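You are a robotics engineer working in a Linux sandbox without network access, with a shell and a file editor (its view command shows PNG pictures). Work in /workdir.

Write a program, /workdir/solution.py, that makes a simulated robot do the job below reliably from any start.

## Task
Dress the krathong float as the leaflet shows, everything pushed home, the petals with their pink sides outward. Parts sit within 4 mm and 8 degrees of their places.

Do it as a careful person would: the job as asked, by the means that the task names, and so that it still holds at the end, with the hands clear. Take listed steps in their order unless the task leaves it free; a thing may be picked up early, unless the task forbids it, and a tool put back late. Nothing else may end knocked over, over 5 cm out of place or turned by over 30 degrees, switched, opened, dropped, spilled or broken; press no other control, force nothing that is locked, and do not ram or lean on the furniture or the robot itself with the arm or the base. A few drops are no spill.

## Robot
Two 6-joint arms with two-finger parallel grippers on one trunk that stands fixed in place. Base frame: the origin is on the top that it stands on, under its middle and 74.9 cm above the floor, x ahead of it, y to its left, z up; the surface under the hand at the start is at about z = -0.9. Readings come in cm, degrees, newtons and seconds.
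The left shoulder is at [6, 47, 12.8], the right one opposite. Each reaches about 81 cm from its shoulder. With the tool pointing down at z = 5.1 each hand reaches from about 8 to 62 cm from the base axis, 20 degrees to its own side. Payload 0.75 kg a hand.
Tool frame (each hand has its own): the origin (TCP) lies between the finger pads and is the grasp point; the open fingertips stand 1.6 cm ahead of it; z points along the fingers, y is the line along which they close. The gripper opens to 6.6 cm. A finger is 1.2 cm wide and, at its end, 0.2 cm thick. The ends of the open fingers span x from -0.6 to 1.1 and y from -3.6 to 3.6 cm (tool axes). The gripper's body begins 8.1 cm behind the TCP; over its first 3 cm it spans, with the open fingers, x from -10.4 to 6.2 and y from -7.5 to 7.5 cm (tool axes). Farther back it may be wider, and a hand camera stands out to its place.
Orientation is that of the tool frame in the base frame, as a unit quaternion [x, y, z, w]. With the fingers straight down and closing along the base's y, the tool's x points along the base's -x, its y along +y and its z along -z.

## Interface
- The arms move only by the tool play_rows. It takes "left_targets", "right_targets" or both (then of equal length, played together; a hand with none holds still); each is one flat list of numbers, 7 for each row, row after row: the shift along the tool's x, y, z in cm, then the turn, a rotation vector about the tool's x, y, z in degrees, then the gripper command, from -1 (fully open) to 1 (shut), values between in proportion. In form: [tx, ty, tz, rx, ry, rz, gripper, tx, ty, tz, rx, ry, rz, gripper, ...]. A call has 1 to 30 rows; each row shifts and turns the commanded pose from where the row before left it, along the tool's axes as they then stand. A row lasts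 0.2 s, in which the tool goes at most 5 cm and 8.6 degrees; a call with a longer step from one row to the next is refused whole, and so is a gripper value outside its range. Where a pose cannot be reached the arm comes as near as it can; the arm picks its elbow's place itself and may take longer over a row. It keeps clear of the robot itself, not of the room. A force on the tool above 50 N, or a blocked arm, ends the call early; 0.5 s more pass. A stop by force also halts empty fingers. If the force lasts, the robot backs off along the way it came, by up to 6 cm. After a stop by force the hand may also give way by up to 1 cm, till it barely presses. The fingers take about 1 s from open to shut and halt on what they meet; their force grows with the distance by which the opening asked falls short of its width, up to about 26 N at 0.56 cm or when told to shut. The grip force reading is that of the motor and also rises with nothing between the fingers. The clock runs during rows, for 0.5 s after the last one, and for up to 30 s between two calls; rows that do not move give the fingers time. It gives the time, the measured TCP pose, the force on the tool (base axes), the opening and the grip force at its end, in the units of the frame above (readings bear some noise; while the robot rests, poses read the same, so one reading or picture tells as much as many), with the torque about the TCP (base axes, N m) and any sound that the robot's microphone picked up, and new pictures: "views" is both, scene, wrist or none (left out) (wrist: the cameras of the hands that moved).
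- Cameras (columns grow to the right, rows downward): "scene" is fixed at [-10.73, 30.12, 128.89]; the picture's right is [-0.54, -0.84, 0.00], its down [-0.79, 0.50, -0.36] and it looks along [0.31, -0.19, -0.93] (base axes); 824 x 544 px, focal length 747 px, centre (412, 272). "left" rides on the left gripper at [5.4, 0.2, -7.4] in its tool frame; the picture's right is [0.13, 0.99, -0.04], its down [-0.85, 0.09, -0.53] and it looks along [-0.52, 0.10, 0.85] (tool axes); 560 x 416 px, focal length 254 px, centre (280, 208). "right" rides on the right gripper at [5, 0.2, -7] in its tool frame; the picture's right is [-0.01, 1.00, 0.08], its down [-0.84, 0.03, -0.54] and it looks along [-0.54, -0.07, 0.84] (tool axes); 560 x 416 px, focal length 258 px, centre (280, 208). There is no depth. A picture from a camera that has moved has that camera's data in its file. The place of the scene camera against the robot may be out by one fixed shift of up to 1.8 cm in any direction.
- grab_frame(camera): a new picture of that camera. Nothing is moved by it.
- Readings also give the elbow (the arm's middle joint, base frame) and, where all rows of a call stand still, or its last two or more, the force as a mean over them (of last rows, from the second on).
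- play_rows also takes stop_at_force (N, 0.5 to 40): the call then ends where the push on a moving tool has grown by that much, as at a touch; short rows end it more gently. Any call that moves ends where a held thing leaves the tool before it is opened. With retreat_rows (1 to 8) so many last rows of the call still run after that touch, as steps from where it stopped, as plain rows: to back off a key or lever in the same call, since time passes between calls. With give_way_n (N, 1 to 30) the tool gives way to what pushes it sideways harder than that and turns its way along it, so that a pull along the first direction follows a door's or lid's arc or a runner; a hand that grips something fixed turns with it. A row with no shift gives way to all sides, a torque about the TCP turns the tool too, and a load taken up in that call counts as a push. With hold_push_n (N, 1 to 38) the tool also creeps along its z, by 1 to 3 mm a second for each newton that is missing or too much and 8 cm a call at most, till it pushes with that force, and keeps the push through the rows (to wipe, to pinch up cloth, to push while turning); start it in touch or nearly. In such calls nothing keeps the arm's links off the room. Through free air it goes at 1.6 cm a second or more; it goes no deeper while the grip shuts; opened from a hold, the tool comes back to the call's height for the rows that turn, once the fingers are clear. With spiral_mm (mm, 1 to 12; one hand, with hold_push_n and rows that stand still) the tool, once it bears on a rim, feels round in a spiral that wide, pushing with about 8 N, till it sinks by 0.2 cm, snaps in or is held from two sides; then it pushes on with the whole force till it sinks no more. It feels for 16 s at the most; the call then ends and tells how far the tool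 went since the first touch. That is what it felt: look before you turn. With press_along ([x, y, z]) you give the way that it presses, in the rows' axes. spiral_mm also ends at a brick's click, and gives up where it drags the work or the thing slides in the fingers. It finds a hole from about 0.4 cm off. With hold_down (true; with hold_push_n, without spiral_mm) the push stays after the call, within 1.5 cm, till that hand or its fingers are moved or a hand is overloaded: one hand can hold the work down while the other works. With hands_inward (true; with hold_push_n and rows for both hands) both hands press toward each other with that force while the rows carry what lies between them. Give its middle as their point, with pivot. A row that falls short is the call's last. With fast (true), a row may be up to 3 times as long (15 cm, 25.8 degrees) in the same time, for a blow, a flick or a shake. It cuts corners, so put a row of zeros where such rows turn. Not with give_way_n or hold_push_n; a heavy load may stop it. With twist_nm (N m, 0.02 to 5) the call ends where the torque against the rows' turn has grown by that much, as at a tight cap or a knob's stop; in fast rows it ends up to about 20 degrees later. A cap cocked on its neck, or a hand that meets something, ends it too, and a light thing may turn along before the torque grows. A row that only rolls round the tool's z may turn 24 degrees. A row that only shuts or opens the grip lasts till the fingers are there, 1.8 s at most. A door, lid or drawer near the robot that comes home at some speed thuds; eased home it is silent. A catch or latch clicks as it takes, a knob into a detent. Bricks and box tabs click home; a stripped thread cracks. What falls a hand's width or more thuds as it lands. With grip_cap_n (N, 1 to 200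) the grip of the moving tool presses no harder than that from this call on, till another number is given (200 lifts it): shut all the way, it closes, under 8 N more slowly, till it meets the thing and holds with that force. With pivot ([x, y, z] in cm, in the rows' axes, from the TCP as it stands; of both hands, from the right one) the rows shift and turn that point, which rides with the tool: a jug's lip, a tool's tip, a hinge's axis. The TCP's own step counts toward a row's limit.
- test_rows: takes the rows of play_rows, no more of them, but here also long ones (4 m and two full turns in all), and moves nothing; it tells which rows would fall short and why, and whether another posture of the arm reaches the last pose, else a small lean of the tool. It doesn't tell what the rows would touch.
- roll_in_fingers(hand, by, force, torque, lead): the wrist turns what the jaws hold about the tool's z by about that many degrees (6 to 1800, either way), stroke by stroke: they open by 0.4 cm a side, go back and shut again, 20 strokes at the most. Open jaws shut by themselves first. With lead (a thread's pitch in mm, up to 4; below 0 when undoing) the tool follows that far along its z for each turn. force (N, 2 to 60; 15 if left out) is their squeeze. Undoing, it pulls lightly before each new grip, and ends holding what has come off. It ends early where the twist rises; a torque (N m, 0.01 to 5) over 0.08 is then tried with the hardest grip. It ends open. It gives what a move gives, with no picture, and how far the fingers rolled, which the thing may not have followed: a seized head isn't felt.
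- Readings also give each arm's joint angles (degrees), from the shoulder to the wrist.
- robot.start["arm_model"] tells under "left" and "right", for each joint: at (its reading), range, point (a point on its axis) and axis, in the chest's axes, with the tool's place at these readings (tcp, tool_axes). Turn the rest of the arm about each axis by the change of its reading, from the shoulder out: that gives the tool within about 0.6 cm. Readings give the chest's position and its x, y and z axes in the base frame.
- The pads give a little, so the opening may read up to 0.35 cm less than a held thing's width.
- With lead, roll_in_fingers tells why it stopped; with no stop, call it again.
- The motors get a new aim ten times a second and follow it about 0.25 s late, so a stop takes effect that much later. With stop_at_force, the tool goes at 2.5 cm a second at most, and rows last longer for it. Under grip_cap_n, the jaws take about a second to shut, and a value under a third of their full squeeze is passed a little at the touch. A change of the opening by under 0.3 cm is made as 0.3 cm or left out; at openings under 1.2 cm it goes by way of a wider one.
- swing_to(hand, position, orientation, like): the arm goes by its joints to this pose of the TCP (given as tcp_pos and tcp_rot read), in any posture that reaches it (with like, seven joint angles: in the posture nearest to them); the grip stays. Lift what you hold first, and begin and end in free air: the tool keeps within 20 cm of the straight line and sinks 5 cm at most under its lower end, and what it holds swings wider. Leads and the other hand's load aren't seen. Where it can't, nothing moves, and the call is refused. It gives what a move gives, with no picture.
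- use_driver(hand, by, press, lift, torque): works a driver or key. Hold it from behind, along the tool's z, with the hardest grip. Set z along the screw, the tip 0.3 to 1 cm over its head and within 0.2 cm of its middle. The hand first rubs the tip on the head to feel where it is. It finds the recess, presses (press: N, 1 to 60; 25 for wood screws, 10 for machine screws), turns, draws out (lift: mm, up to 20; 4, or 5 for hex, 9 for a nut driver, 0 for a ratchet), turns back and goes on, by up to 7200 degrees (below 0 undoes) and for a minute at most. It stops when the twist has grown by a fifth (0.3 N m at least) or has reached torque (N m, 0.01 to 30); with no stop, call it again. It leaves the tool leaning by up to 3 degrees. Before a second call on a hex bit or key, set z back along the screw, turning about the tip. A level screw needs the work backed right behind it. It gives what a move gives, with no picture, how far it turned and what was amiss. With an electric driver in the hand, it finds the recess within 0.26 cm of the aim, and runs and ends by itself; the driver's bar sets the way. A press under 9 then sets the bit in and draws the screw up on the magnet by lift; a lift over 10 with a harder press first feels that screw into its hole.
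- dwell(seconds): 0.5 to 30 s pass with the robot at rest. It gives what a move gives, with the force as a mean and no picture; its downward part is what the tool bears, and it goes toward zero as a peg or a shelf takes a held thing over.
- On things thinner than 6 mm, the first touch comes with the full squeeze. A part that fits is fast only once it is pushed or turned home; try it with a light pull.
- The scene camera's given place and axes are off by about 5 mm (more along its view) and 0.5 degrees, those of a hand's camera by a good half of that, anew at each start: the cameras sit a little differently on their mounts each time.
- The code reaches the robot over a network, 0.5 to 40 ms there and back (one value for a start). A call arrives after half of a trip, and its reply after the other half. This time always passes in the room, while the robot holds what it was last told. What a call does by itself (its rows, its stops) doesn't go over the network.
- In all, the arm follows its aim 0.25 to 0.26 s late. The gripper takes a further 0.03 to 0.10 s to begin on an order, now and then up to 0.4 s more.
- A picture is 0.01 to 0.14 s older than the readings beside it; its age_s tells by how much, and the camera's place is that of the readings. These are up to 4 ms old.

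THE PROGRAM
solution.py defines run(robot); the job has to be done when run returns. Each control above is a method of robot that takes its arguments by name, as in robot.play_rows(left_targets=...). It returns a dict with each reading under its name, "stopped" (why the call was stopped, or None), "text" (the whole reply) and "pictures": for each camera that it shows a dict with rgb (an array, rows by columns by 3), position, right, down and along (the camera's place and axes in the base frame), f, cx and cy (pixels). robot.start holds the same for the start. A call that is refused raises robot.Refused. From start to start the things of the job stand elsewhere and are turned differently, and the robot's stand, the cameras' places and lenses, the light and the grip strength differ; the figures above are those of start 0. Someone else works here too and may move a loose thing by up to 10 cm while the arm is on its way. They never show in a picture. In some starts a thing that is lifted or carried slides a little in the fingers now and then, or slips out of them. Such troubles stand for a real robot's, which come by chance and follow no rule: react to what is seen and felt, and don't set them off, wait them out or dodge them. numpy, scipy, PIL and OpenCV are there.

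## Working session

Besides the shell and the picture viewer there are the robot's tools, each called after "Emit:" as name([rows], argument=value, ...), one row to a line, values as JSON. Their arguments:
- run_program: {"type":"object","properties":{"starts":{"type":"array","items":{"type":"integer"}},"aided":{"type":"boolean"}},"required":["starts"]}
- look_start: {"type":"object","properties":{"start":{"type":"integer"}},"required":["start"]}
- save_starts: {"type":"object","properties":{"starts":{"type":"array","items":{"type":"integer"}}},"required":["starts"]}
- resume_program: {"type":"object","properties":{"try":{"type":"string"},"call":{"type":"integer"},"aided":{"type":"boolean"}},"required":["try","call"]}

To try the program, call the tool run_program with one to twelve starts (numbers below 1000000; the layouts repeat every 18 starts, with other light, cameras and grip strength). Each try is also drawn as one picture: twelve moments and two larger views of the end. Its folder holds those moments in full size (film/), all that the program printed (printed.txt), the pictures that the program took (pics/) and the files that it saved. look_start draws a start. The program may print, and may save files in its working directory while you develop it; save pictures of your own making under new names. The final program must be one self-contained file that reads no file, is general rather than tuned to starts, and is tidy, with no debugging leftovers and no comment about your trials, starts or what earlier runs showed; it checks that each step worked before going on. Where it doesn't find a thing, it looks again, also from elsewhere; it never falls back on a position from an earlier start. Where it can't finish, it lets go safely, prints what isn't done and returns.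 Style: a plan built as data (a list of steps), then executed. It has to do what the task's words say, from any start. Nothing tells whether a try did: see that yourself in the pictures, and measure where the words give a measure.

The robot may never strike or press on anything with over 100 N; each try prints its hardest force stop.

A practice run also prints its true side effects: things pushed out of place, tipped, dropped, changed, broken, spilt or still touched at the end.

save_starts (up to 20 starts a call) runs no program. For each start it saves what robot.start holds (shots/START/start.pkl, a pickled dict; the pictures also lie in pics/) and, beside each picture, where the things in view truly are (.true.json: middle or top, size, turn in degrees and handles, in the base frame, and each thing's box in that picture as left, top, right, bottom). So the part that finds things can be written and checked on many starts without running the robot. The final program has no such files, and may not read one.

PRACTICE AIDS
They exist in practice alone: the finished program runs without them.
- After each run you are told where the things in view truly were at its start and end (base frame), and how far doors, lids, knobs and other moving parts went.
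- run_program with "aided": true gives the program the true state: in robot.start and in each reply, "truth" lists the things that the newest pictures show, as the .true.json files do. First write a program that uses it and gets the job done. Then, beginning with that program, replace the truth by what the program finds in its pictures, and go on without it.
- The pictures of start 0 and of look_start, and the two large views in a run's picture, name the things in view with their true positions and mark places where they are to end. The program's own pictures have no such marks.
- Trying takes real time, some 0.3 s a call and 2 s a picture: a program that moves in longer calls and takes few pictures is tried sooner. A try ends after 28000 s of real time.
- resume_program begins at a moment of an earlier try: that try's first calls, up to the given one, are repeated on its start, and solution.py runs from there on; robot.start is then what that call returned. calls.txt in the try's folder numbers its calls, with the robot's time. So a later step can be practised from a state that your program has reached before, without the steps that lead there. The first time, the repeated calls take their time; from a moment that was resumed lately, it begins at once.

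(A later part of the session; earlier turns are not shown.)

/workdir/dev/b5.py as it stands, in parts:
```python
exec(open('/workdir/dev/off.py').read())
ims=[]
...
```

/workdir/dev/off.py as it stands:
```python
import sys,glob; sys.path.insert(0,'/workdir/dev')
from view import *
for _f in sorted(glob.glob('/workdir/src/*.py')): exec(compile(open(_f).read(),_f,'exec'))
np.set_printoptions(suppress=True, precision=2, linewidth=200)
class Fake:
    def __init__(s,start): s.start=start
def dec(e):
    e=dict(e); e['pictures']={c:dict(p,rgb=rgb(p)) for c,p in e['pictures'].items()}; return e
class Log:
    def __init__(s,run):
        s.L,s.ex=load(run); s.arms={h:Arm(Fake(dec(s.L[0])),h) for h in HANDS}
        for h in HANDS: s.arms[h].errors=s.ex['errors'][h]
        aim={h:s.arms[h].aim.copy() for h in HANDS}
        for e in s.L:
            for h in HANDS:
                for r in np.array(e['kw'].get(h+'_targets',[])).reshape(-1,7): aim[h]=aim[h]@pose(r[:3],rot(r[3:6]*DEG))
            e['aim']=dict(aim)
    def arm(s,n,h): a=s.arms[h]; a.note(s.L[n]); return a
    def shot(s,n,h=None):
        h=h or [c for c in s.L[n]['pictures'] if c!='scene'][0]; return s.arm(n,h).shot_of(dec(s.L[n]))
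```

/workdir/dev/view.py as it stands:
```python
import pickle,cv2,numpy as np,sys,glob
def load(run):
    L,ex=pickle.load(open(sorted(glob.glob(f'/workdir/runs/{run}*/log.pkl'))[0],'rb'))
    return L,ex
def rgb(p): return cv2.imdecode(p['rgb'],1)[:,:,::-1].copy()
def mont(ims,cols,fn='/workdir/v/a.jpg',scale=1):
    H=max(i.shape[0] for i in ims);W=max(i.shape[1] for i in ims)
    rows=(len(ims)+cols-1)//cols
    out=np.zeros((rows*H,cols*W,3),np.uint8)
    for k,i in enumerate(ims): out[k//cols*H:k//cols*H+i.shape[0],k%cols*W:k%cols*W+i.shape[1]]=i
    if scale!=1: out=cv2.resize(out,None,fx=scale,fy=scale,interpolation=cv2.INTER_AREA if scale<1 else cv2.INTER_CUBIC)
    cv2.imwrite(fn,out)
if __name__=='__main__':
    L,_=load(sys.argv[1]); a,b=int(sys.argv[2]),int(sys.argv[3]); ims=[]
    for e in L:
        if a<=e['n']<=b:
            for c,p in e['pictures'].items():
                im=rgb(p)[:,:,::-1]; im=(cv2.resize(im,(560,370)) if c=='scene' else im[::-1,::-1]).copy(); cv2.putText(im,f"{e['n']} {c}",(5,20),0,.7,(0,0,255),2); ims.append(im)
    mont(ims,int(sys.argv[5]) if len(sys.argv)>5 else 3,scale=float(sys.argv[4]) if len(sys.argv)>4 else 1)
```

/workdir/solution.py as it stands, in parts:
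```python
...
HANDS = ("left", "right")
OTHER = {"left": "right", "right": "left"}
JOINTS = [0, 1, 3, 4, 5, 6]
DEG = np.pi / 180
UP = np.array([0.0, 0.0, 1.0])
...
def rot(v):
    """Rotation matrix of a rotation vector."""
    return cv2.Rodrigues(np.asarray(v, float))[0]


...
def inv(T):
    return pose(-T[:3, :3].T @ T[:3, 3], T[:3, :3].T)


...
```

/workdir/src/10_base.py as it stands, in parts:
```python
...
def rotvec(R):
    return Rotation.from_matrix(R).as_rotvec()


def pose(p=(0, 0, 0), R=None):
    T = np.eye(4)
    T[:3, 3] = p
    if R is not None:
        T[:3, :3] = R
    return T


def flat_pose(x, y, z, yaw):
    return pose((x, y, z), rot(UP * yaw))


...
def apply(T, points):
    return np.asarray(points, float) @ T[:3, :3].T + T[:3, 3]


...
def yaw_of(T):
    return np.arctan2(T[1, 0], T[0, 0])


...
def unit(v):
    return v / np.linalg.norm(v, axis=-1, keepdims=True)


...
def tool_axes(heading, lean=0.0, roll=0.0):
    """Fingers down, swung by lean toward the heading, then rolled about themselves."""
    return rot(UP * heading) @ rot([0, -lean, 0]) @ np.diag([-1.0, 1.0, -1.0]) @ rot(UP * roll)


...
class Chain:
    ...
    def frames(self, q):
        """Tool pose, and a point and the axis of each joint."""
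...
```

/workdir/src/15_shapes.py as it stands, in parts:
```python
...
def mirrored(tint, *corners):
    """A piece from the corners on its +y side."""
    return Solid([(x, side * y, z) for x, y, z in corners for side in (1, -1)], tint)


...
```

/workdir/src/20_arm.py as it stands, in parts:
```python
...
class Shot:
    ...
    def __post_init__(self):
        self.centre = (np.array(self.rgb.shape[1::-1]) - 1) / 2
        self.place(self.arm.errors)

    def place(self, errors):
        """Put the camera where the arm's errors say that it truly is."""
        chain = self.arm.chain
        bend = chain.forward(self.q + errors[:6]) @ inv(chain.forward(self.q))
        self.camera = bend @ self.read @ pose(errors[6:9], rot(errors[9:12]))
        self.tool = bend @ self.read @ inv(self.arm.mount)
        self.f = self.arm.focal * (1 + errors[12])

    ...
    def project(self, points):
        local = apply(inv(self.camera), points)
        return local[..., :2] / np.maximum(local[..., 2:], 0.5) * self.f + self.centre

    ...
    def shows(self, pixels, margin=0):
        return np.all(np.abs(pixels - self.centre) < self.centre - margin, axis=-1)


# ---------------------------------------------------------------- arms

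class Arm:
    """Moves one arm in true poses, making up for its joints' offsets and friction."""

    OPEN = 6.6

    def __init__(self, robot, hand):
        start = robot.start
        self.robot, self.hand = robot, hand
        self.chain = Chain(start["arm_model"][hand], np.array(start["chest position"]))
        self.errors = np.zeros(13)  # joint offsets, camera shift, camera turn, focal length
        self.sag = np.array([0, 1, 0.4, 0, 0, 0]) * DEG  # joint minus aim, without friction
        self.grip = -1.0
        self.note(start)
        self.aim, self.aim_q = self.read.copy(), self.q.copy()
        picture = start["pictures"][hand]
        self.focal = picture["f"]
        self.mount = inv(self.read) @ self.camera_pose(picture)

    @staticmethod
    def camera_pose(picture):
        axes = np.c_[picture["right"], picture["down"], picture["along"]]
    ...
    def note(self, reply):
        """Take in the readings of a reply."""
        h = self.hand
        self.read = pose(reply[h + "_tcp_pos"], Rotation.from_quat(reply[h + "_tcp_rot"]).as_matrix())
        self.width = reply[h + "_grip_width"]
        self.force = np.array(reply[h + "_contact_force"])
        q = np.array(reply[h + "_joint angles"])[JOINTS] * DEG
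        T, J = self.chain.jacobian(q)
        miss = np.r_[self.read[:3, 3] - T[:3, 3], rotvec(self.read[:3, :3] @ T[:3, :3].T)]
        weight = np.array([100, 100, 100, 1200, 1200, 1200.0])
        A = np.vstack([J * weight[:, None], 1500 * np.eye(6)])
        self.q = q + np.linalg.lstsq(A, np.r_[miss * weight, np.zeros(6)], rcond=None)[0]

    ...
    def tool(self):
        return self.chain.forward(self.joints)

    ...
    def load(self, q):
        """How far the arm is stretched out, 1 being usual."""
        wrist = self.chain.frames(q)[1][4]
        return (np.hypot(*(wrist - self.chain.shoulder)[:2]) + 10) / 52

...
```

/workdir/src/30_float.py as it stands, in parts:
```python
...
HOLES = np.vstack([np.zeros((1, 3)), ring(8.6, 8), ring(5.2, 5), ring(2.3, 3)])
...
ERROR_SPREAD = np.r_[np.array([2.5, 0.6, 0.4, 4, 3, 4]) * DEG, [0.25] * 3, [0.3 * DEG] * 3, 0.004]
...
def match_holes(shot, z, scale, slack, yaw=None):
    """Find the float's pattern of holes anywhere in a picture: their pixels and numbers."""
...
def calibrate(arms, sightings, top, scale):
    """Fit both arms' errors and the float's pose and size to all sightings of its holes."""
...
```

View /workdir/v/a.jpg

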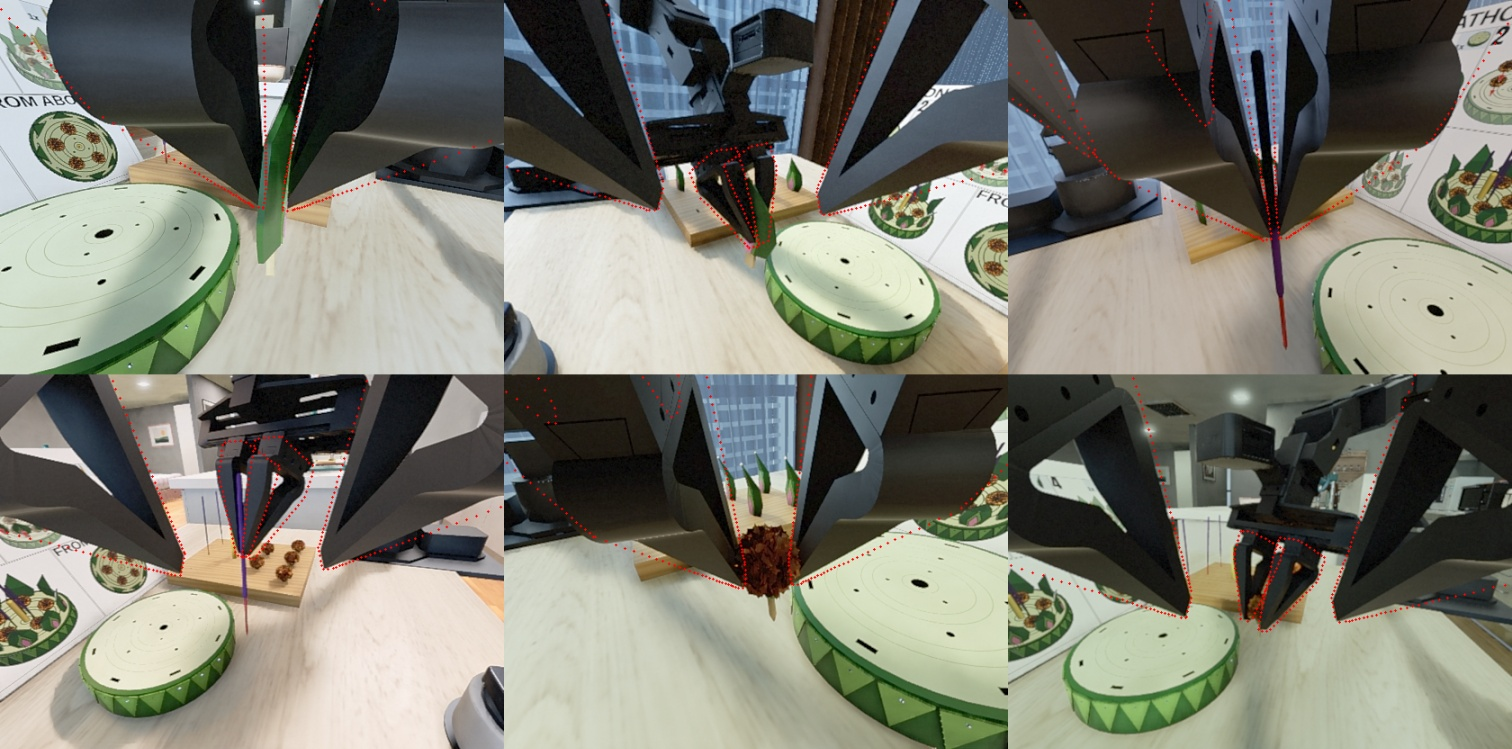

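```bash
cd /workdir && python - <<'E'
s=open('src/20_arm.py').read()
s=s.replace('''        self.place(self.arm.errors)

''','''        self.place(self.arm.errors)
        self.fingers = [(finger, arm.tool @ pose((0, side * arm.width / 2, 0)))
                        for arm in (self.arm, self.arm.partner) for side, finger in FINGERS.items()]
        self.maps = {}

''',1)
s=s.replace('''axis=-1)


# ---------------------------------------------------------------- arms''','''axis=-1)

    def sample(self, tint, pixels):
        """How near the colour at these pixels (rows by columns by 2) is to a tint; without one, the colour itself."""
        if tint not in self.maps:
            image = cv2.GaussianBlur(self.rgb.astype(np.float32), (0, 0), 0.6) + 10
            if tint:
                r, g, b = cv2.split(np.log(image))
                image = -np.hypot(1.6 * (r - g - TINTS[tint][0]), b - g - TINTS[tint][1])
            self.maps[tint] = image
        return cv2.remap(self.maps[tint], pixels.astype(np.float32), None, cv2.INTER_LINEAR,
                         borderMode=cv2.BORDER_REPLICATE)

    def sees(self, points, blinds=()):
        """Which points lie in the picture and behind neither a finger nor one of the (solid, pose) pairs."""
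        seen = self.shows(self.project(points), 4) & ((points - self.eye) @ self.camera[:3, 2] > 2)
        ways = unit(points - self.eye)
        for solid, T in [*self.fingers, *blinds]:
            near = seen & (np.linalg.norm(np.cross(ways, apply(T, solid.middle) - self.eye), axis=1) < solid.radius)
            if near.any():
                seen[near] = solid.hit(apply(inv(T), self.eye), apply(inv(T), points[near])) > 1
        return seen


# ---------------------------------------------------------------- arms''',1)
s=s.replace("self.robot, self.hand = robot, hand","self.robot, self.hand, self.partner = robot, hand, None")
open('src/20_arm.py','w').write(s)
s=open('dev/off.py').read()
s=s.replace("for h in HANDS: s.arms[h].errors=s.ex['errors'][h]","for h in HANDS: s.arms[h].errors=s.ex['errors'][h]; s.arms[h].partner=s.arms[OTHER[h]]")
s=s.replace("[0]; return s.arm(n,h).shot_of","[0]; s.arm(n,OTHER[h]); return s.arm(n,h).shot_of")
s=s.replace('''        aim={h:s.arms[h].aim.copy() for h in HANDS}
        for e in s.L:
            for h in HANDS:
                for r in np.array(e['kw'].get(h+'_targets',[])).reshape(-1,7): aim[h]=aim[h]@pose(r[:3],rot(r[3:6]*DEG))
            e['aim']=dict(aim)
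''','')
s+='''
def draw(sh,solids,T,size=360,pad=14,floor=-99,txt='',blinds=()):
    px=sh.project(apply(T,np.vstack([s.corners for s in solids]))); px=np.clip(px,0,[559,415]); c=(px.max(0)+px.min(0))/2; r=int((px.max(0)-px.min(0)).max()/2+pad); c=c.round()
    im=cv2.getRectSubPix(sh.rgb,(2*r+1,2*r+1),tuple(map(float,c))); k=size/(2*r+1); im=cv2.resize(im,(size,size),interpolation=cv2.INTER_CUBIC)
    im=(255*(im/max(im.max(),1))**.75).astype(np.uint8)[:,:,::-1].copy()
    o=Outline(sh,solids,T,floor,blinds)
    if o.count:
        for p in (sh.project(apply(T,o.points))-c+r+.5)*k-.5: cv2.circle(im,tuple((p*16).astype(int).tolist()),16,(0,0,255) if solids[0].tint=='green' else (255,255,0),-1,cv2.LINE_AA,4)
    im=im[::-1,::-1].copy(); cv2.putText(im,txt,(3,14),0,.45,(255,255,255),1); return im
'''
open('dev/off.py','w').write(s)
E
cat > src/25_outline.py <<'E'

# ---------------------------------------------------------------- outlines

class Outline:
    """The outline of a thing at a pose, as far as one picture would show it."""

    def __init__(self, shot, solids, T, floor=-np.inf, blinds=(), spacing=2.5):
        eye = apply(inv(T), shot.eye)
        pieces = []
        for solid in solids:
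            points, normals, widths = solid.outline(eye, spacing / shot.f)
            free = apply(T, points)[:, 2] > floor
            for other in solids:
                if other is not solid and other.tint == solid.tint:
                    free &= np.isinf(other.hit(eye, points + 0.04 * normals))
                elif other is not solid:
                    free &= other.hit(eye, points - 0.02 * normals) > 0.999
            pieces.append((points[free], normals[free], widths[free], np.full(free.sum(), solid.tint)))
        columns = [np.concatenate(column) for column in zip(*pieces)]
        seen = shot.sees(apply(T, columns[0]), blinds)
        self.shot, self.count = shot, int(seen.sum())
        self.points, normals, widths, self.tints = [column[seen] for column in columns]
        outward = (shot.project(apply(T, self.points + 0.01 * normals)) - shot.project(apply(T, self.points))) * 100
        self.normals, self.halves = unit(outward), np.linalg.norm(outward, axis=1) * widths / 2

    def match(self, poses, reach=2.0):
        """For each pose and each point, from -1 to 1, how clearly the picture has the thing's edge there."""
        local = inv(self.shot.camera) @ poses
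        points = (self.points @ local[:, :3, :3].transpose(0, 2, 1) + local[:, None, :3, 3]).astype(np.float32)
        pixels = points[..., :2] / np.maximum(points[..., 2:], 0.5) * self.shot.f + self.shot.centre
        inward, outward = np.minimum(reach, self.halves)[:, None] * self.normals, reach * self.normals
        contrast = np.empty(pixels.shape[:2], np.float32)
        for tint in set(self.tints):
            own = self.tints == tint
            at = pixels[:, own]
            contrast[:, own] = self.shot.sample(tint, at - inward[own]) - self.shot.sample(tint, at + outward[own])
        contrast /= np.abs(contrast) + 0.12
        if reach > 2:
            return contrast
        pixels += np.maximum(1.2 - self.halves, 0)[:, None] * self.normals
        a, b = (self.shot.sample(None, pixels + side * self.normals) for side in (-0.7, 0.7))
        edge = np.abs(np.sqrt(a) - np.sqrt(b)) @ np.ones(3, np.float32)
        return np.maximum(contrast, -0.3) * (0.3 + 0.7 * edge / (edge + 3))


def fit_pose(views, solids, T, spread, about=None, floor=-np.inf, blinds=()):
    """The pose near T whose outline best fits the views, each a shot with the frame that T counts from.

    spread tells how far the pose may be off along and round the axes of the pose about.
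    Also gives each view's outline match, point by point.
    """
    about = T if about is None else about
    rng = np.random.default_rng(0)

    def moved(x):
        steps = np.tile(np.eye(4), (len(x), 1, 1))
        steps[:, :3, 3] = x[:, :3] * spread[:3]
        steps[:, :3, :3] = Rotation.from_rotvec(x[:, 3:] * spread[3:]).as_matrix()
        return about @ steps @ (inv(about) @ T)

    def outlines(x, spacing):
        found = [(Outline(shot, solids, frame @ moved(x[None])[0], floor, blinds, spacing), frame) for shot, frame in views]
        return found

    best, cloud = np.zeros(6), np.eye(6)
    for reach, spacing, counts in [(4.0, 6, (1200, 400, 300)), (2.5, 4, (300, 200)), (2.0, 2.5, (200,) * 7)]:
        shown = [(outline, frame) for outline, frame in outlines(best, spacing) if outline.count]
        for count in counts:
            x = np.vstack([best, best + rng.standard_normal((count, 6)) @ np.linalg.cholesky(cloud).T])
            poses = moved(x)
            score = sum(outline.match(frame @ poses, reach).sum(1) for outline, frame in shown) * spacing
            elite = x[np.argsort(0.5 * np.sum(x ** 2, axis=1) - score)[:24]]
            before, best = best, elite[:8].mean(0)
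            cloud = np.cov(elite.T) * 1.1 + 0.3 * np.outer(best - before, best - before) + 1e-6 * np.eye(6)
    found = moved(best[None])
    return found[0], [outline.match(frame @ found)[0] if outline.count else np.zeros(0)
                      for outline, frame in outlines(best, 2.5)]
E
cat > dev/b6.py <<'E'
exec(open('/workdir/dev/off.py').read())
import time
P0=dict(w0=1.9,h0=2.0,w1=2.8,h1=3.9,w2=2.2,h2=6.0,w3=.1,h3=9.7,b=-.35,e=.22,c0=.2,c1=.3,c2=.25,x3=1.15,e3=.2,b2=-.35,b0=-.35,pw0=.45,pw1=.85,ph1=3.4,ph2=5.2,px=.42,tw=.55,tt=.15,tx=0)
def petal(p,s):
    g=lambda *c: [tuple(np.array(v)*s) for v in c]; globals().update({'_'+k:v for k,v in p.items()})
    return [mirrored('green',*g((_b0,_w0,_h0),(_b0+_e,_w0,_h0),(_c0,.5,_h0),(_b,_w1,_h1),(_b+_e,_w1,_h1),(_c1,.5,_h1),(_b2,_w2,_h2),(_b2+_e,_w2,_h2),(_c2,0,_h2))),
            mirrored('green',*g((_b2,_w2,_h2),(_b2+_e,_w2,_h2),(_c2,0,_h2),(_x3,_w3,_h3),(_x3+_e3,_w3,_h3))),
            mirrored('pink',*g((_px-.1,_pw0,_h0),(_px,0,_h0),(_px-.1,_pw1,_ph1),(_px,0,_ph1),(_px-.05,0,_ph2))),
            mirrored('tan',*g((_tx+_tt,_tw,0),(_tx-_tt,_tw,0),(_tx+_tt,_tw,2.1),(_tx-_tt,_tw,2.1)))]
groups=[]
for run in ('012_start108','012_start116'):
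    g=Log(run); s=g.ex['s']; ts=[t for t in g.L[0]['truth'] if 'petal' in t['name']]; t=min(ts,key=lambda t:np.linalg.norm(np.array(t['centre'])-[25,22,5]))
    V=[(g.shot(n,h),np.eye(4)) for name,h,n in g.ex['marks'] if name=='orbit' and h=='left']
    PT=lambda t: flat_pose(*t['centre'][:2],t['foot_top_z'][0],(t['yaw']-90)*DEG)@pose([-.55,0,0])
    bl=[(so,PT(o)) for o in ts if o is not t for so in petal(P0,s)[:2]]
    t0=time.time(); T,m=fit_pose(V,petal(P0,s),PT(t),np.array([.3,.3,.2,.01,.01,.05]),floor=t['foot_top_z'][0]+1.9*s,blinds=bl); D=inv(PT(t))@T; print(s,t['size'],D[:3,3],rotvec(D[:3,:3])/DEG,np.array([x.mean() for x in m]),time.time()-t0)
    for v in V: groups.append(dict(V=[v],T=T,s=s,floor=t['foot_top_z'][0]+1.9*s,bl=bl))
for run in ('011_start0','011_start5'):
    g=Log(run); s=g.ex['s']
    hold=inv(pose([0,0,5*s],tool_axes(90*DEG,35*DEG)))
    for name,h,n in g.ex['marks']:
        V=[(g.shot(n-1),g.arm(n,h).tool),(g.shot(n),g.arm(n,h).tool)]
        T,m=fit_pose(V,petal(P0,s),hold,np.array([.3,.15,.3,.04,.1,.04]),np.eye(4)); D=inv(hold)@T; print(run,n,D[:3,3],rotvec(D[:3,:3])/DEG,np.array([x.mean() for x in m]),[len(x) for x in m])
        groups.append(dict(V=V,T=T,s=s,floor=-99,bl=[]))
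if len(sys.argv)>1:
  p=dict(P0)
  def total(p):
    tot=0
    for G in groups:
        so=petal(p,G['s'])
        for sh,F in G['V']:
            o=Outline(sh,so,F@G['T'],G['floor'],G['bl'],1.0)
            if o.count: tot+=o.match((F@G['T'])[None]).mean()
    return tot
  for it,st in enumerate((.12,.08,.05,.03)):
    cur=total(p)
    for k in p:
        if k=='tx': continue
        for sg in (1,-1):
            ok=False
            while True:
                q=dict(p); q[k]+=sg*st
                try: v=total(q)
                except Exception: break
                if v<=cur: break
                p,cur,ok=q,v,True
            if ok: break
    for G in groups: G['T']=fit_pose(G['V'],petal(p,G['s']),G['T'],np.array([.04,.04,.04,.002,.002,.002] if G['bl'] else [.05,.05,.05,.01,.02,.01]),None,G['floor'],G['bl'])[0]
    print(cur/sum(len(G['V']) for G in groups),{k:round(v,2) for k,v in p.items()},flush=True)
  P0=p
mont([draw(sh,petal(P0,G['s']),F@G['T'],floor=G['floor'],blinds=G['bl']) for G in groups[1:10:2]+groups[7:8]+groups[22:25:2]+groups[28:29] for sh,F in G['V']],4)
E
time python dev/b6.py fit
```

```text
0.9962570740128118 [5.6, 1.9, 10.0] [ 0.3  -0.16  0.02] [-0.07 -0.79  1.24] [0.63 0.54 0.62 0.6  0.43 0.52 0.58 0.53 0.51 0.5  0.42] 0.34513115882873535
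0.9276290719175802 [5.2, 1.8, 9.3] [-0.11  0.41  0.14] [-1.26  0.64 -0.16] [0.48 0.66 0.64 0.44 0.51 0.6  0.61 0.57 0.55] 0.2754969596862793
011_start0 72 [ 0.34 -0.17  0.18] [-2.92 -2.6  -4.45] [0.4 0.3] [224, 79]
011_start0 75 [-0.03 -0.26  0.15] [-2.52 -0.57  1.38] [0.28 0.49] [270, 87]
011_start0 78 [ 0.08 -0.24  0.  ] [-5.1  -2.24  0.99] [0.23 0.41] [285, 88]
011_start0 81 [ 0.35 -0.52  0.24] [-2.22 -3.66 -1.11] [0.25 0.41] [268, 83]
011_start0 84 [ 0.3  -0.2   0.33] [ 2.86 -0.75 -4.97] [0.43 0.43] [196, 65]
011_start5 63 [-0.03 -0.19  0.06] [-0.53 -1.48  0.92] [0.3  0.45] [295, 77]
011_start5 66 [-0.05 -0.12 -0.08] [ 0.36 -1.36  2.01] [0.26 0.57] [285, 92]
011_start5 69 [-0.06 -0.12 -0.15] [-0.76 -1.47  2.62] [0.25 0.59] [282, 99]
011_start5 72 [-0.07 -0.48  0.06] [-2.61 -1.26  1.67] [0.29 0.3 ] [297, 123]
011_start5 75 [-0.11 -0.24  0.02] [-1.56 -0.8   2.14] [0.31 0.5 ] [289, 81]
0.49502048 {'w0': 1.78, 'h0': 1.88, 'w1': 2.68, 'h1': 4.02, 'w2': 2.2, 'h2': 6.0, 'w3': 0.1, 'h3': 9.7, 'b': -0.35, 'e': 0.22, 'c0': 0.32, 'c1': 0.78, 'c2': 0.49, 'x3': 1.15, 'e3': 0.2, 'b2': -0.35, 'b0': -0.35, 'pw0': 0.45, 'pw1': 1.09, 'ph1': 3.64, 'ph2': 5.2, 'px': 0.42, 'tw': 0.55, 'tt': 0.15, 'tx': 0}
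0.5341132 {'w0': 1.78, 'h0': 1.72, 'w1': 2.68, 'h1': 4.02, 'w2': 2.28, 'h2': 6.0, 'w3': 0.1, 'h3': 9.7, 'b': -0.35, 'e': 0.14, 'c0': 0.32, 'c1': 0.7, 'c2': 0.49, 'x3': 1.15, 'e3': 0.2, 'b2': -0.35, 'b0': -0.35, 'pw0': 0.37, 'pw1': 1.17, 'ph1': 3.72, 'ph2': 5.12, 'px': 0.34, 'tw': 0.47, 'tt': 0.15, 'tx': 0}
0.54106396 {'w0': 1.78, 'h0': 1.72, 'w1': 2.73, 'h1': 4.02, 'w2': 2.28, 'h2': 6.0, 'w3': 0.1, 'h3': 9.7, 'b': -0.35, 'e': 0.14, 'c0': 0.32, 'c1': 0.65, 'c2': 0.54, 'x3': 1.15, 'e3': 0.2, 'b2': -0.35, 'b0': -0.35, 'pw0': 0.42, 'pw1': 1.17, 'ph1': 3.77, 'ph2': 5.12, 'px': 0.39, 'tw': 0.52, 'tt': 0.15, 'tx': 0}
0.5454201 {'w0': 1.75, 'h0': 1.69, 'w1': 2.73, 'h1': 3.99, 'w2': 2.28, 'h2': 5.97, 'w3': 0.1, 'h3': 9.67, 'b': -0.35, 'e': 0.14, 'c0': 0.32, 'c1': 0.65, 'c2': 0.51, 'x3': 1.15, 'e3': 0.23, 'b2': -0.35, 'b0': -0.38, 'pw0': 0.51, 'pw1': 1.2, 'ph1': 3.77, 'ph2': 5.12, 'px': 0.39, 'tw': 0.52, 'tt': 0.15, 'tx': 0}
real	0m30.450s
user	0m30.332s
sys	0m0.263s
```

View /workdir/v/a.jpg

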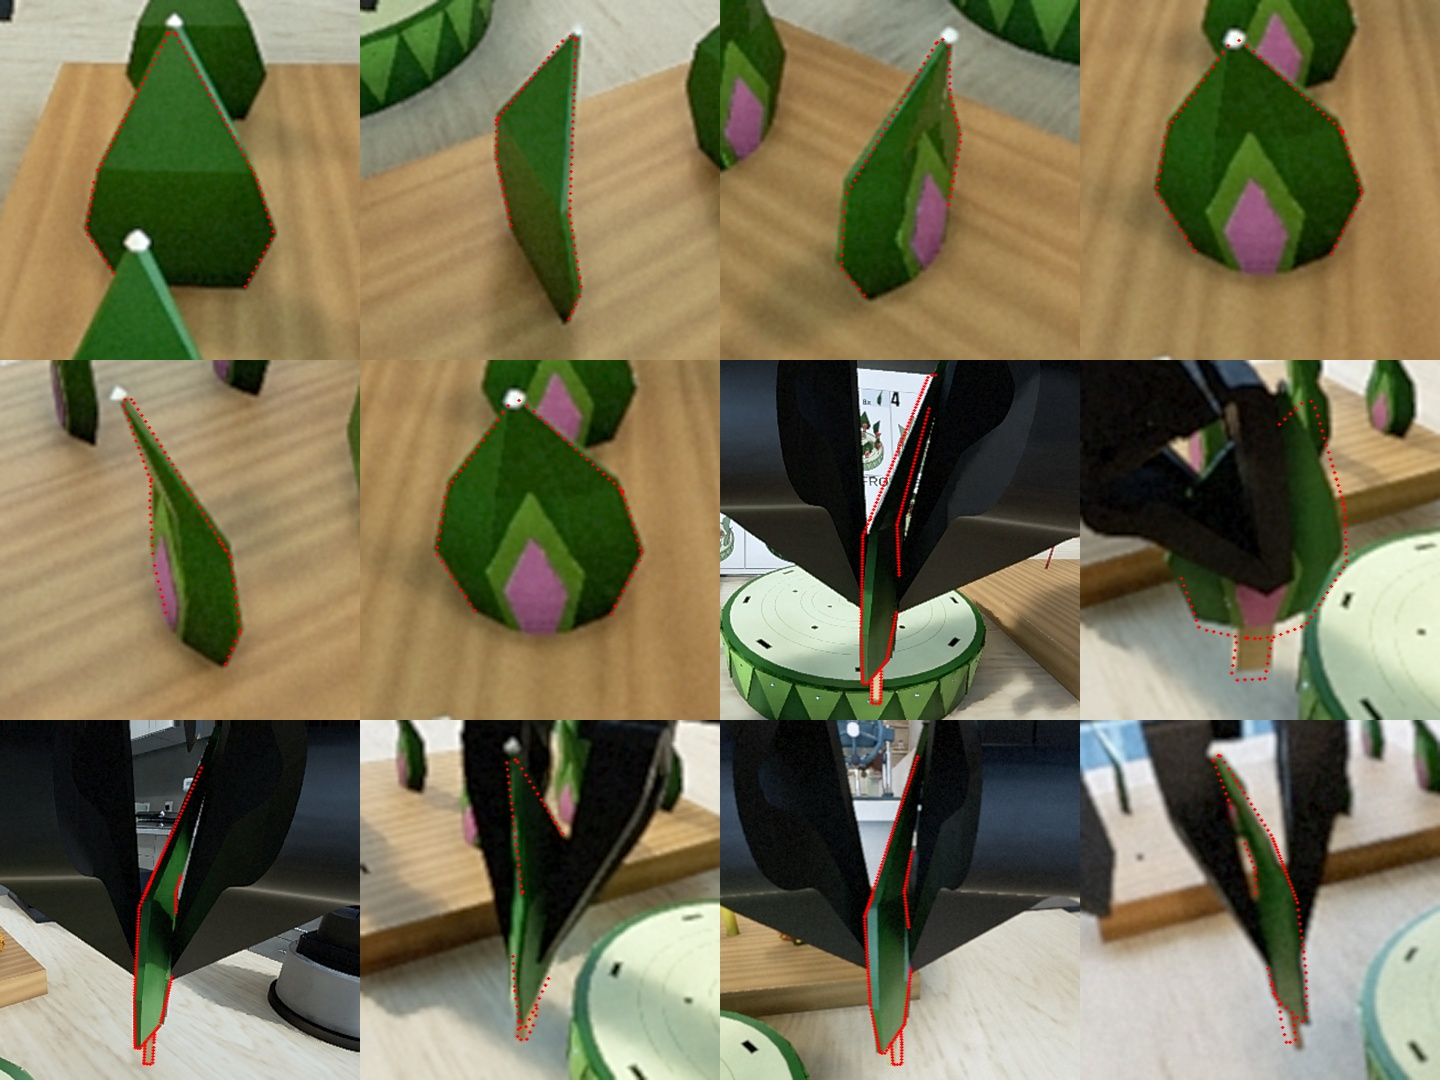

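```bash
cd /workdir && cat > dev/b7.py <<'E'
exec(open('/workdir/dev/off.py').read())
ims=[]
def crop(sh,c,w,h,k):
    c=np.round(c).astype(int); im=sh.rgb[c[1]-h//2:c[1]+h//2,c[0]-w//2:c[0]+w//2]; im=(255*(im/255.)**.6).astype(np.uint8)
    print(c[0]+w//2-.5,c[1]+h//2-.5,k)
    return cv2.resize(im[::-1,::-1,::-1],None,fx=k,fy=k,interpolation=cv2.INTER_CUBIC)
g=Log('011_start0'); h='left'
sh=g.shot(71); ims.append(crop(sh,sh.project(g.arm(71,h).tool[:3,3])+[0,15],60,250,4))
g5=Log('011_start5')
sh=g5.shot(62); ims.append(crop(sh,sh.project(g5.arm(62,h).tool[:3,3])+[0,15],60,250,4))
for G,n in ((g,78),(g5,69)):
    sh=G.shot(n); ims.append(crop(sh,sh.project(G.arm(n,h).tool[:3,3])+[0,5],70,126,8)[:1000])
cv2.imwrite('v/a.png',np.hstack(ims))
E
python dev/b7.py
```

```text
282.5 368.5 4
328.5 365.5 4
316.5 232.5 8
314.5 224.5 8
```

View /workdir/v/a.png

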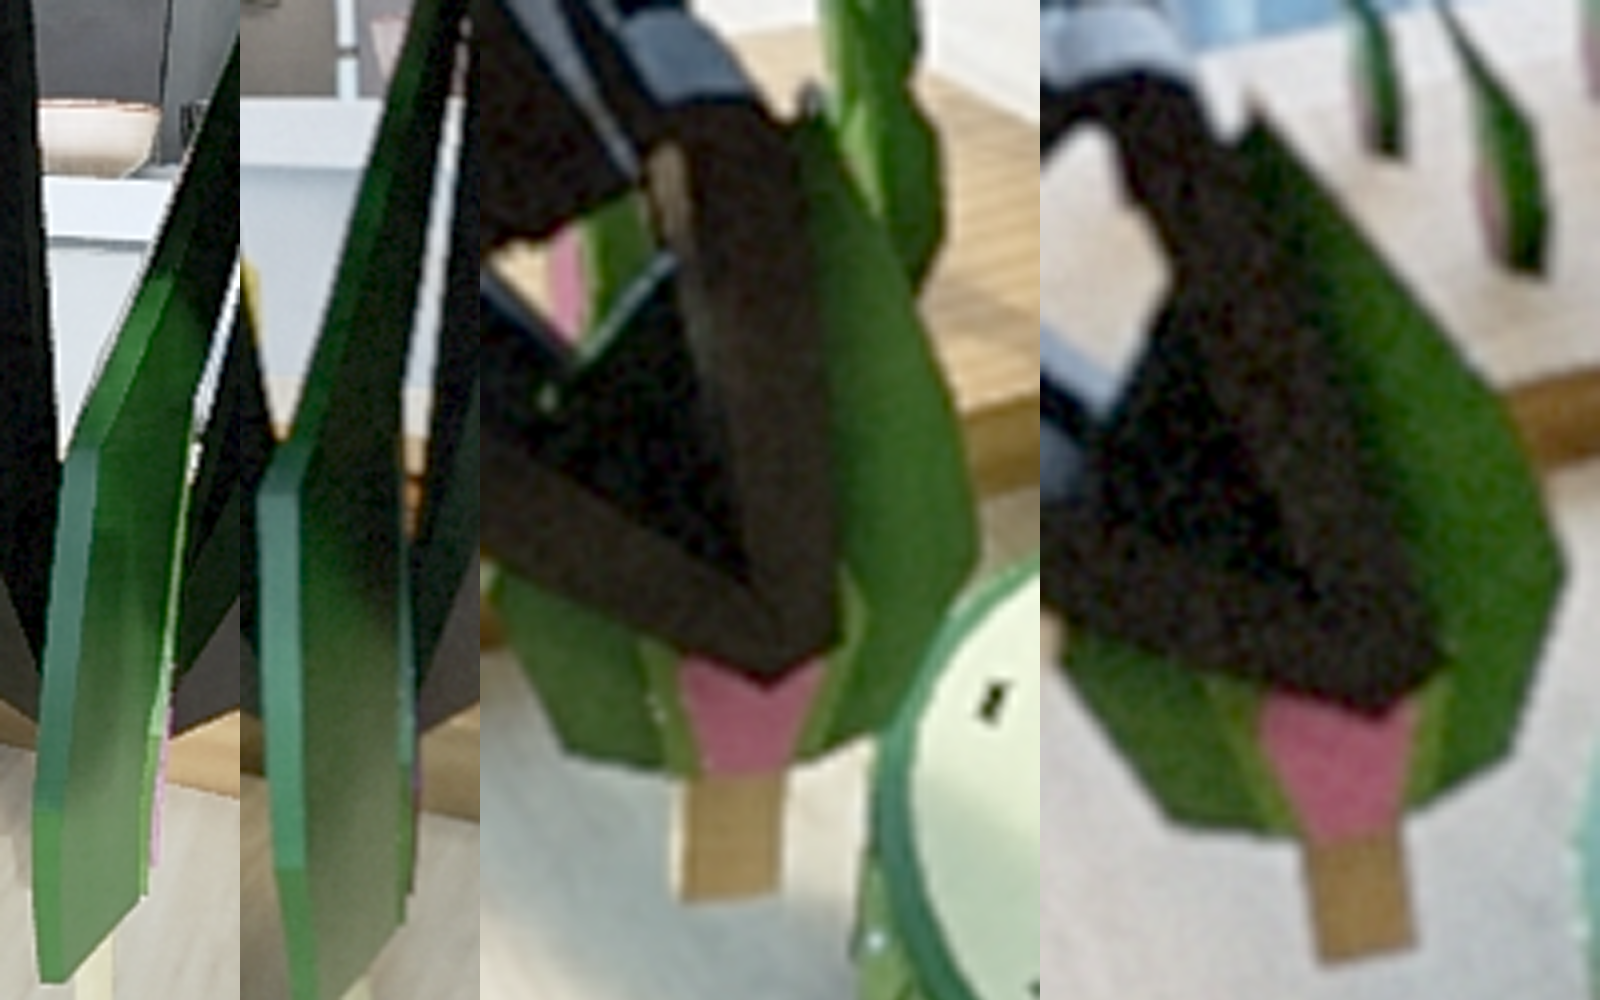

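```bash
cd /workdir && cat > dev/b8.py <<'E'
exec(open('/workdir/dev/off.py').read())
P0=dict(w0=1.9,h0=2.0,w1=2.8,h1=3.9,w2=2.2,h2=6.0,h3=9.7,b=-.35,e=.2,x3=1.25,pw0=.45,pw1=.85,ph1=3.4,ph2=5.2,px=.42,tw=.55,pb=2.,c=.3,tt=.15)
def pt(p,k):
    sg=1 if k[-1]=='+' else -1; k=k[:-1]; f=p['b']+p['e']*(k[-1]=='f')
    return {'bot':(f,sg*p['w0'],p['h0']),'wid':(f,sg*p['w1'],p['h1']),'sho':(f,sg*p['w2'],p['h2']),'bea':(p['x3'],0,p['h3']),'pto':(p['px'],0,p['ph2']),'pwi':(p['px']-.03,sg*p['pw1'],p['ph1']),'pbo':(p['px'],sg*p['pw0'],p['pb']),'tab':(p['tt'],sg*p['tw'],0),'tne':(p['tt']*(1 if k[-1]=='f' else -1),sg*p['tw'],0)}[k[:3]]
O={54:((0,0),{'bot+':(133,378),'wid+':(91,320),'bot-':(272,316),'wid-':(300,238),'sho-':(280,173),'bea+':(155,27)}),
56:((360,0),{'bea+':(542,29),'sho+':(453,207),'wid+':(436,273),'sho-':(638,210),'wid-':(662,281),'bot-':(628,348)}),
59:((720,0),{'bea+':(924,37),'sho+':(814,175),'wid+':(806,233),'bot+':(840,312),'bot-':(962,381),'wid-':(993,328)}),
62:((1080,0),{'bea+':(1299,47),'sho+':(1201,150),'wid+':(1198,200),'bot+':(1216,282),'sho-':(1279,264)}),
71:((720,390),{'bea+':(902,478),'shof-':(794,596),'widf-':(781,682),'botf-':(820,733),'shof+':(967,540),'widf+':(984,600),'pto+':(897,624),'pwi-':(870,685),'pwi+':(931,667),'pbo-':(886,730),'pbo+':(917,718)}),
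74:((1080,390),{'bea+':(1235,475),'shof-':(1165,557),'widf-':(1152,628),'botf-':(1193,703),'shof+':(1342,558),'widf+':(1368,633),'botf+':(1327,703),'pto+':(1255,620),'pwi-':(1225,670),'pwi+':(1290,671),'pbo-':(1241,719),'pbo+':(1276,719)}),
77:((0,780),{'bea+':(133,853),'shof-':(108,925),'widf-':(105,978),'shof+':(264,978),'widf+':(287,1063),'botf+':(255,1118),'pto+':(171,1007),'pwi-':(147,1045),'pwi+':(201,1071),'pbo-':(165,1097),'pbo+':(193,1110)})}
g=Log('012_start108'); ts=[t for t in g.L[0]['truth'] if 'petal' in t['name']]; t=min(ts,key=lambda t:np.linalg.norm(np.array(t['centre'])-[25,22,5])); obs=[]; Ts=[flat_pose(*t['centre'][:2],t['foot_top_z'][0],(t['yaw']-90)*DEG)]
for n,(o,d) in O.items():
    sh=g.shot(n,'left'); p=sh.project(np.array(t['centre'])+UP); obs.append((0,sh,np.eye(4),g.ex['s'],{k:p-(np.array(v)-o-(179.5,194.5))/3 for k,v in d.items()}))
g0,g5=Log('011_start0'),Log('011_start5')
for i,G,n,c,k,x0,d in ((1,g0,78,(316.5,232.5),8,480,{'tab-':(682,902),'tab+':(779,898),'botf-':(565,753),'widf+':(978,556),'shof+':(955,405),'pbo-':(703,780),'pbo+':(790,776)}),
  (2,g5,69,(314.5,224.5),8,1040,{'tab-':(1322,967),'tab+':(1415,948),'botf-':(1172,822),'botf+':(1508,758),'widf+':(1565,573),'shof+':(1503,402),'pbo-':(1310,843),'pbo+':(1403,832)}),
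  (1,g0,71,(282.5,368.5),4,0,{'sho-':(64,455),'shof-':(96,455),'wid-':(35,808),'widf-':(62,808),'bot-':(41,982),'botf-':(62,982),'pbo-':(160,866),'tne-':(72,1060),'tnef-':(108,1060)}),
  (2,g5,62,(328.5,365.5),4,240,{'sho-':(258,497),'shof-':(298,497),'wid-':(276,868),'widf-':(305,868),'pbo-':(415,890)})):
    obs.append((i,G.shot(n),G.arm(n,'left').tool,G.ex['s'],{kk:np.array(c)-(np.array(v)-(x0,0)+.5)/k for kk,v in d.items()}))
Ts+=[inv(pose([0,0,5],tool_axes(90*DEG,35*DEG)))]*2
K=list(P0); N=len(K)
def f(x):
    p=dict(zip(K,x[:N])); r=[(x[:N]-list(P0.values()))*.3,x[N+18:]*.5]
    for j,(i,sh,F,s,d) in enumerate(obs):
        y=x[N+6*i:N+6*i+6]; T=F@Ts[i]@pose(y[:3],rot(y[3:]))
        r+=[sh.project(apply(T,np.array(pt(p,k))*s))-v+x[N+18+2*j:N+20+2*j] for k,v in d.items()]
    return np.concatenate(r)
r=least_squares(f,np.r_[list(P0.values()),np.zeros(18+2*len(obs))],loss='soft_l1',f_scale=.6)
print({k:round(float(v),2) for k,v in zip(K,r.x)}); print(r.x[N:N+18].reshape(3,6)/[1,1,1,DEG,DEG,DEG],r.x[N+18:]); print(np.sqrt(np.mean(r.fun[N+22:]**2)),np.abs(r.fun).max())
E
python dev/b8.py
```

```text
{'w0': 1.87, 'h0': 1.95, 'w1': 2.75, 'h1': 4.12, 'w2': 2.17, 'h2': 6.28, 'h3': 9.87, 'b': -0.43, 'e': 0.19, 'x3': 1.47, 'pw0': 0.42, 'pw1': 0.81, 'ph1': 3.54, 'ph2': 5.16, 'px': 0.53, 'tw': 0.61, 'pb': 2.06, 'c': 0.3, 'tt': 0.16}
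[[-0.23 -0.17  0.12 -0.02 -0.45  1.06]
 [ 0.11 -0.01  0.11 -0.23 -0.58 -0.84]
 [-0.11 -0.31  0.14  0.07  0.83  1.4 ]] [ 0.37 -0.6  -0.13 -0.21  0.22 -0.5  -0.12 -0.15  0.87 -1.26  0.42 -0.14 -0.08  0.43  0.63  2.5  -2.61 -1.76 -1.13 -0.43 -0.22  0.99]
0.7909495365844508 2.8228688914380577
```

```bash
cd /workdir && cat > dev/b9.py <<'E'
exec(open('/workdir/dev/off.py').read())
for r in (0,5,1,6,2,3):
    g=Log(f'011_start{r}'); top,s=g.ex['top'],g.ex['s']
    for name,h,n in g.ex['marks']:
        out=f'{r} {n} '
        for m in (n-1,n):
            sh=g.shot(m); px,ho=match_holes(sh,top[2,3],s,.5,yaw_of(top))
            if len(ho)<6: out+=' - '; continue
            P=apply(top,HOLES[ho]*s); d=px-sh.project(P); C=sh.camera.copy()
            def f(x): sh.camera=C@pose(x[:3],rot(x[3:])); return np.r_[(sh.project(P)-px).ravel()/.3,x/[.2,.2,.2,.01,.01,.01]]
            x=least_squares(f,np.zeros(6),loss='soft_l1'); S=top[:3,3]+[-13,0,3]
            out+=f'| {len(ho)} px{np.median(d,0)} res {np.median(abs(x.fun))*.3:.2f} at S {apply(sh.camera@inv(C),S)-S} '
            if m==n-1: out+=f'q{(sh.q/DEG).round().astype(int)}'
            if n!=g.ex['marks'][0][2]: break
        print(out)
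E
python dev/b9.py
```

```text
0 72 | 13 px[-0.39  0.71] res 0.07 at S [-0.01  0.07  0.01] q[ 71  10 108  -3  26  -3]| 8 px[0.9  1.64] res 0.09 at S [-0.02 -0.17 -0.09] 
0 75 | 12 px[-0.42  0.29] res 0.06 at S [0.   0.07 0.  ] q[ 79  13 104 -36  39  57]
0 78 | 7 px[-0.31  0.15] res 0.06 at S [-0.01  0.07 -0.01] q[ 84  22  90 -40  62  86]
0 81 | 6 px[-1.1  1. ] res 0.08 at S [ 0.06  0.02 -0.03] q[ 63  13 103  30  39 -63]
0 84  - | 8 px[0.94 1.61] res 0.06 at S [-0.02 -0.17 -0.07] 
5 63 | 10 px[1.18 0.91] res 0.09 at S [-0.08 -0.04 -0.06] q[72 18 95  3 33  0]| 7 px[-1.68 -0.62] res 0.05 at S [-0.1   0.06  0.05] 
5 66 | 7 px[-0.23  0.54] res 0.06 at S [-0.04 -0.01 -0.02] q[ 79  21  90 -28  45  56]
5 69  - | 6 px[-1.61 -0.69] res 0.05 at S [-0.1   0.06  0.06] 
5 72  - | 6 px[-1.62 -0.76] res 0.04 at S [-0.1   0.06  0.06] 
5 75  - | 7 px[-1.68 -0.74] res 0.05 at S [-0.1   0.06  0.07] 
1 66 | 11 px[ 0.66 -2.12] res 0.06 at S [0.16 0.05 0.08] q[69 14 86 -3 56  0]| 10 px[ 0.17 -0.46] res 0.03 at S [-0.   -0.02  0.04] 
1 69  - | 10 px[ 0.16 -0.47] res 0.04 at S [ 0.   -0.02  0.03] 
1 72  - | 9 px[ 0.15 -0.44] res 0.03 at S [ 0.   -0.03  0.03] 
1 75 | 12 px[-0.19 -1.66] res 0.05 at S [0.11 0.05 0.12] q[ 75  17  82 -18  64  40]
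1 78 | 9 px[-0.39 -0.84] res 0.07 at S [0.07 0.05 0.09] q[ 78  23  72 -26  78  73]
6 63 | 15 px[0.21 1.35] res 0.06 at S [-0.05 -0.08 -0.03] q[66  8 91 -1 55 -4]| 6 px[ 0.77 -1.44] res 0.03 at S [-0.   -0.08  0.14] 
6 66 | 7 px[-0.54  1.67] res 0.04 at S [-0.05 -0.08 -0.05] q[ 60  11  88  16  61 -45]
6 69  - | 6 px[ 0.8  -1.38] res 0.06 at S [-0.02 -0.07  0.16] 
6 72 | 12 px[0.34 0.76] res 0.04 at S [-0.05 -0.06 -0.  ] q[ 72  11  87 -17  62  37]
6 75 | 7 px[ 0.9  -0.09] res 0.04 at S [-0.02 -0.09  0.03] q[ 75  18  78 -24  76  69]
2 64 | 11 px[ 0.69 -0.49] res 0.06 at S [0.06 0.03 0.  ] q[ 71   6 105   2  38   1]| 14 px[-0.03 -0.09] res 0.04 at S [ 0.04 -0.05 -0.02] 
2 67  - | 14 px[-0.04 -0.16] res 0.04 at S [ 0.04 -0.04 -0.01] 
2 70  - | 14 px[-0.03 -0.15] res 0.05 at S [ 0.04 -0.04 -0.  ] 
2 73 | 12 px[ 0.25 -0.19] res 0.05 at S [ 0.04 -0.    0.01] q[ 78   9 101 -21  48  50]
2 76 | 7 px[-0.28 -0.14] res 0.03 at S [0.   0.02 0.05] q[ 82  16  92 -29  65  84]
3 75 | 11 px[ 0.15 -0.9 ] res 0.08 at S [0.03 0.08 0.01] q[ 66  12 104   2  36  -1]| 6 px[-0.33  0.21] res 0.05 at S [ 0.02 -0.   -0.06] 
3 78 | 6 px[ 0.65 -0.92] res 0.08 at S [ 0.04  0.14 -0.02] q[ 60  14 101  23  43 -49]
3 81  - | 6 px[-0.35  0.28] res 0.05 at S [ 0.04 -0.02 -0.07] 
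3 84 | 6 px[-0.12 -0.59] res 0.06 at S [ 0.01  0.06 -0.  ] q[ 72  15 100 -18  43  47]
3 87  - | 6 px[-0.45  0.21] res 0.04 at S [ 0.05 -0.02 -0.07] 
```

```bash
cd /workdir && cat > dev/b10.py <<'E'
exec(open('/workdir/dev/off.py').read())
import os
def sight(run):
    fn=f'/tmp/s_{run}.pkl'; L,ex=load(run)
    if 'errors' not in ex: ex['errors']={h:np.zeros(13) for h in HANDS}
    g=Log.__new__(Log); g.L,g.ex=L,ex; g.arms={h:Arm(Fake(dec(L[0])),h) for h in HANDS}
    for h in HANDS: g.arms[h].errors=ex['errors'][h]; g.arms[h].partner=g.arms[OTHER[h]]
    S=[]; t0=[t for t in L[0]['truth'] if 'float' in t['name']][0]
    for n,e in enumerate(L):
        fl=[t for t in e.get('truth',[]) if 'float' in t['name']]
        if fl and fl[0]['centre']!=t0['centre']: break
        if ex.get('marks') and ex['marks'][0][0]!='survey' and n>ex['marks'][-1][2]+9: break
        for h in HANDS:
            if h in e['pictures'] and n:
                sh=g.shot(n,h)
                if any(o[0].arm.hand==h and np.abs(o[0].q-sh.q).max()<2*DEG for o in S): continue
                px,ho=match_holes(sh,3.4,.96,.8)
                if len(ho)>=7:
                    d=np.zeros(6)
                    for m in range(n-1,-1,-1):
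                        dq=sh.q-np.array(L[m][h+'_joint angles'])[JOINTS]*DEG; d=np.where((d==0)&(abs(dq)>1*DEG),np.sign(dq),d)
                    sh.d=d; S.append((sh,px,ho))
    top,s,e=calibrate(g.arms,S,flat_pose(*t0['centre'][:2],3.4,0),.96)
    out=[]
    for sh,px,ho in S:
        ok=np.linalg.norm(sh.project(apply(top,HOLES[ho]*s))-px,axis=1)<4
        if ok.sum()>6: out.append((sh,px[ok],ho[ok]))
    return g,out,top,s
def torque(ch,q):
    T,P,A=ch.frames(q); M=[((P[1]+P[2])/2,1.0,1),((P[2]+P[3])/2,.8,2),(P[4],.4,3),(apply(T,(-1,0,-11)),.8,5)]
    return np.array([sum(m*9.81*A[j]@np.cross(c-P[j],-UP)/100 for c,m,k in M if k>=j) for j in range(6)])
FE={'none':lambda sh:np.zeros((6,0)),'gain':lambda sh:np.diag(sh.q)*.01,'flex':lambda sh:np.diag(sh.tq/[1,10,5,1,1,1])*.01,'dir':lambda sh:np.diag(sh.d)*.003,'tsign':lambda sh:np.diag(np.tanh(sh.tq/.02))*.003,
    'sin':lambda sh:np.c_[np.diag(np.sin(sh.q)),np.diag(np.cos(sh.q))]*.01}
for run in sys.argv[1:]:
    g,S,top,s=sight(run); print(run,len(S))
    for sh,_,_ in S: sh.tq=torque(sh.arm.chain,sh.q+sh.arm.errors[:6])
    for keys in (['none'],['gain'],['flex'],['dir'],['tsign'],['sin'],['none','base'],['none','pp'],['flex','dir','tsign']):
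        for sh,_,_ in S: sh.F=np.hstack([FE[k](sh) for k in keys if k in FE])
        m=S[0][0].F.shape[1]; ex=6 if 'base' in keys or 'pp' in keys else 0; w=13+m+ex
        def f(x):
            r=[x[5:]*.15]; T=flat_pose(*x[:4])
            for sh,px,ho in S:
                y=x[5:].reshape(2,-1)[HANDS.index(sh.arm.hand)]; e=y[:13]*ERROR_SPREAD; e[:6]+=sh.F@y[13:13+m]; sh.place(e)
                if 'base' in keys: B=pose(sh.arm.chain.shoulder); sh.camera=B@pose(y[-6:-3]*.2,rot(y[-3:]*.005))@inv(B)@sh.camera
                p=sh.project(apply(T,HOLES[ho]*x[4]))
                if 'pp' in keys: u=(p-sh.centre)/sh.f; p=p+y[-2:]*2+u*sh.f*(u**2).sum(1,keepdims=True)*y[-3]*.02
                r.append((p-px).ravel())
            return np.concatenate(r)
        x=np.r_[top[:3,3],yaw_of(top),s,np.concatenate([np.r_[g.arms[h].errors/ERROR_SPREAD,np.zeros(m+ex)] for h in HANDS])]
        r=least_squares(f,x,loss='soft_l1',f_scale=.3,max_nfev=15); y=r.x[5:].reshape(2,-1)
        print(' ',keys,round(np.median(abs(r.fun[len(x)-5:])),3),*([y[0,13:],y[1,13:]] if m+ex<=6 else []))
E
time python dev/b10.py 005_start0 011_start0 011_start1
```

```text
Traceback (most recent call last):
  File "/workdir/dev/b10.py", line 35, in <module>
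    g,S,top,s=sight(run); print(run,len(S))
              ~~~~~^^^^^
  File "/workdir/dev/b10.py", line 4, in sight
    fn=f'/tmp/s_{run}.pkl'; L,ex=load(run)
                                 ~~~~^^^^^
  File "/workdir/dev/view.py", line 3, in load
    L,ex=pickle.load(open(sorted(glob.glob(f'/workdir/runs/{run}*/log.pkl'))[0],'rb'))
    ^^^^
ValueError: too many values to unpack (expected 2)

real	0m0.438s
user	0m0.471s
sys	0m0.125s
```

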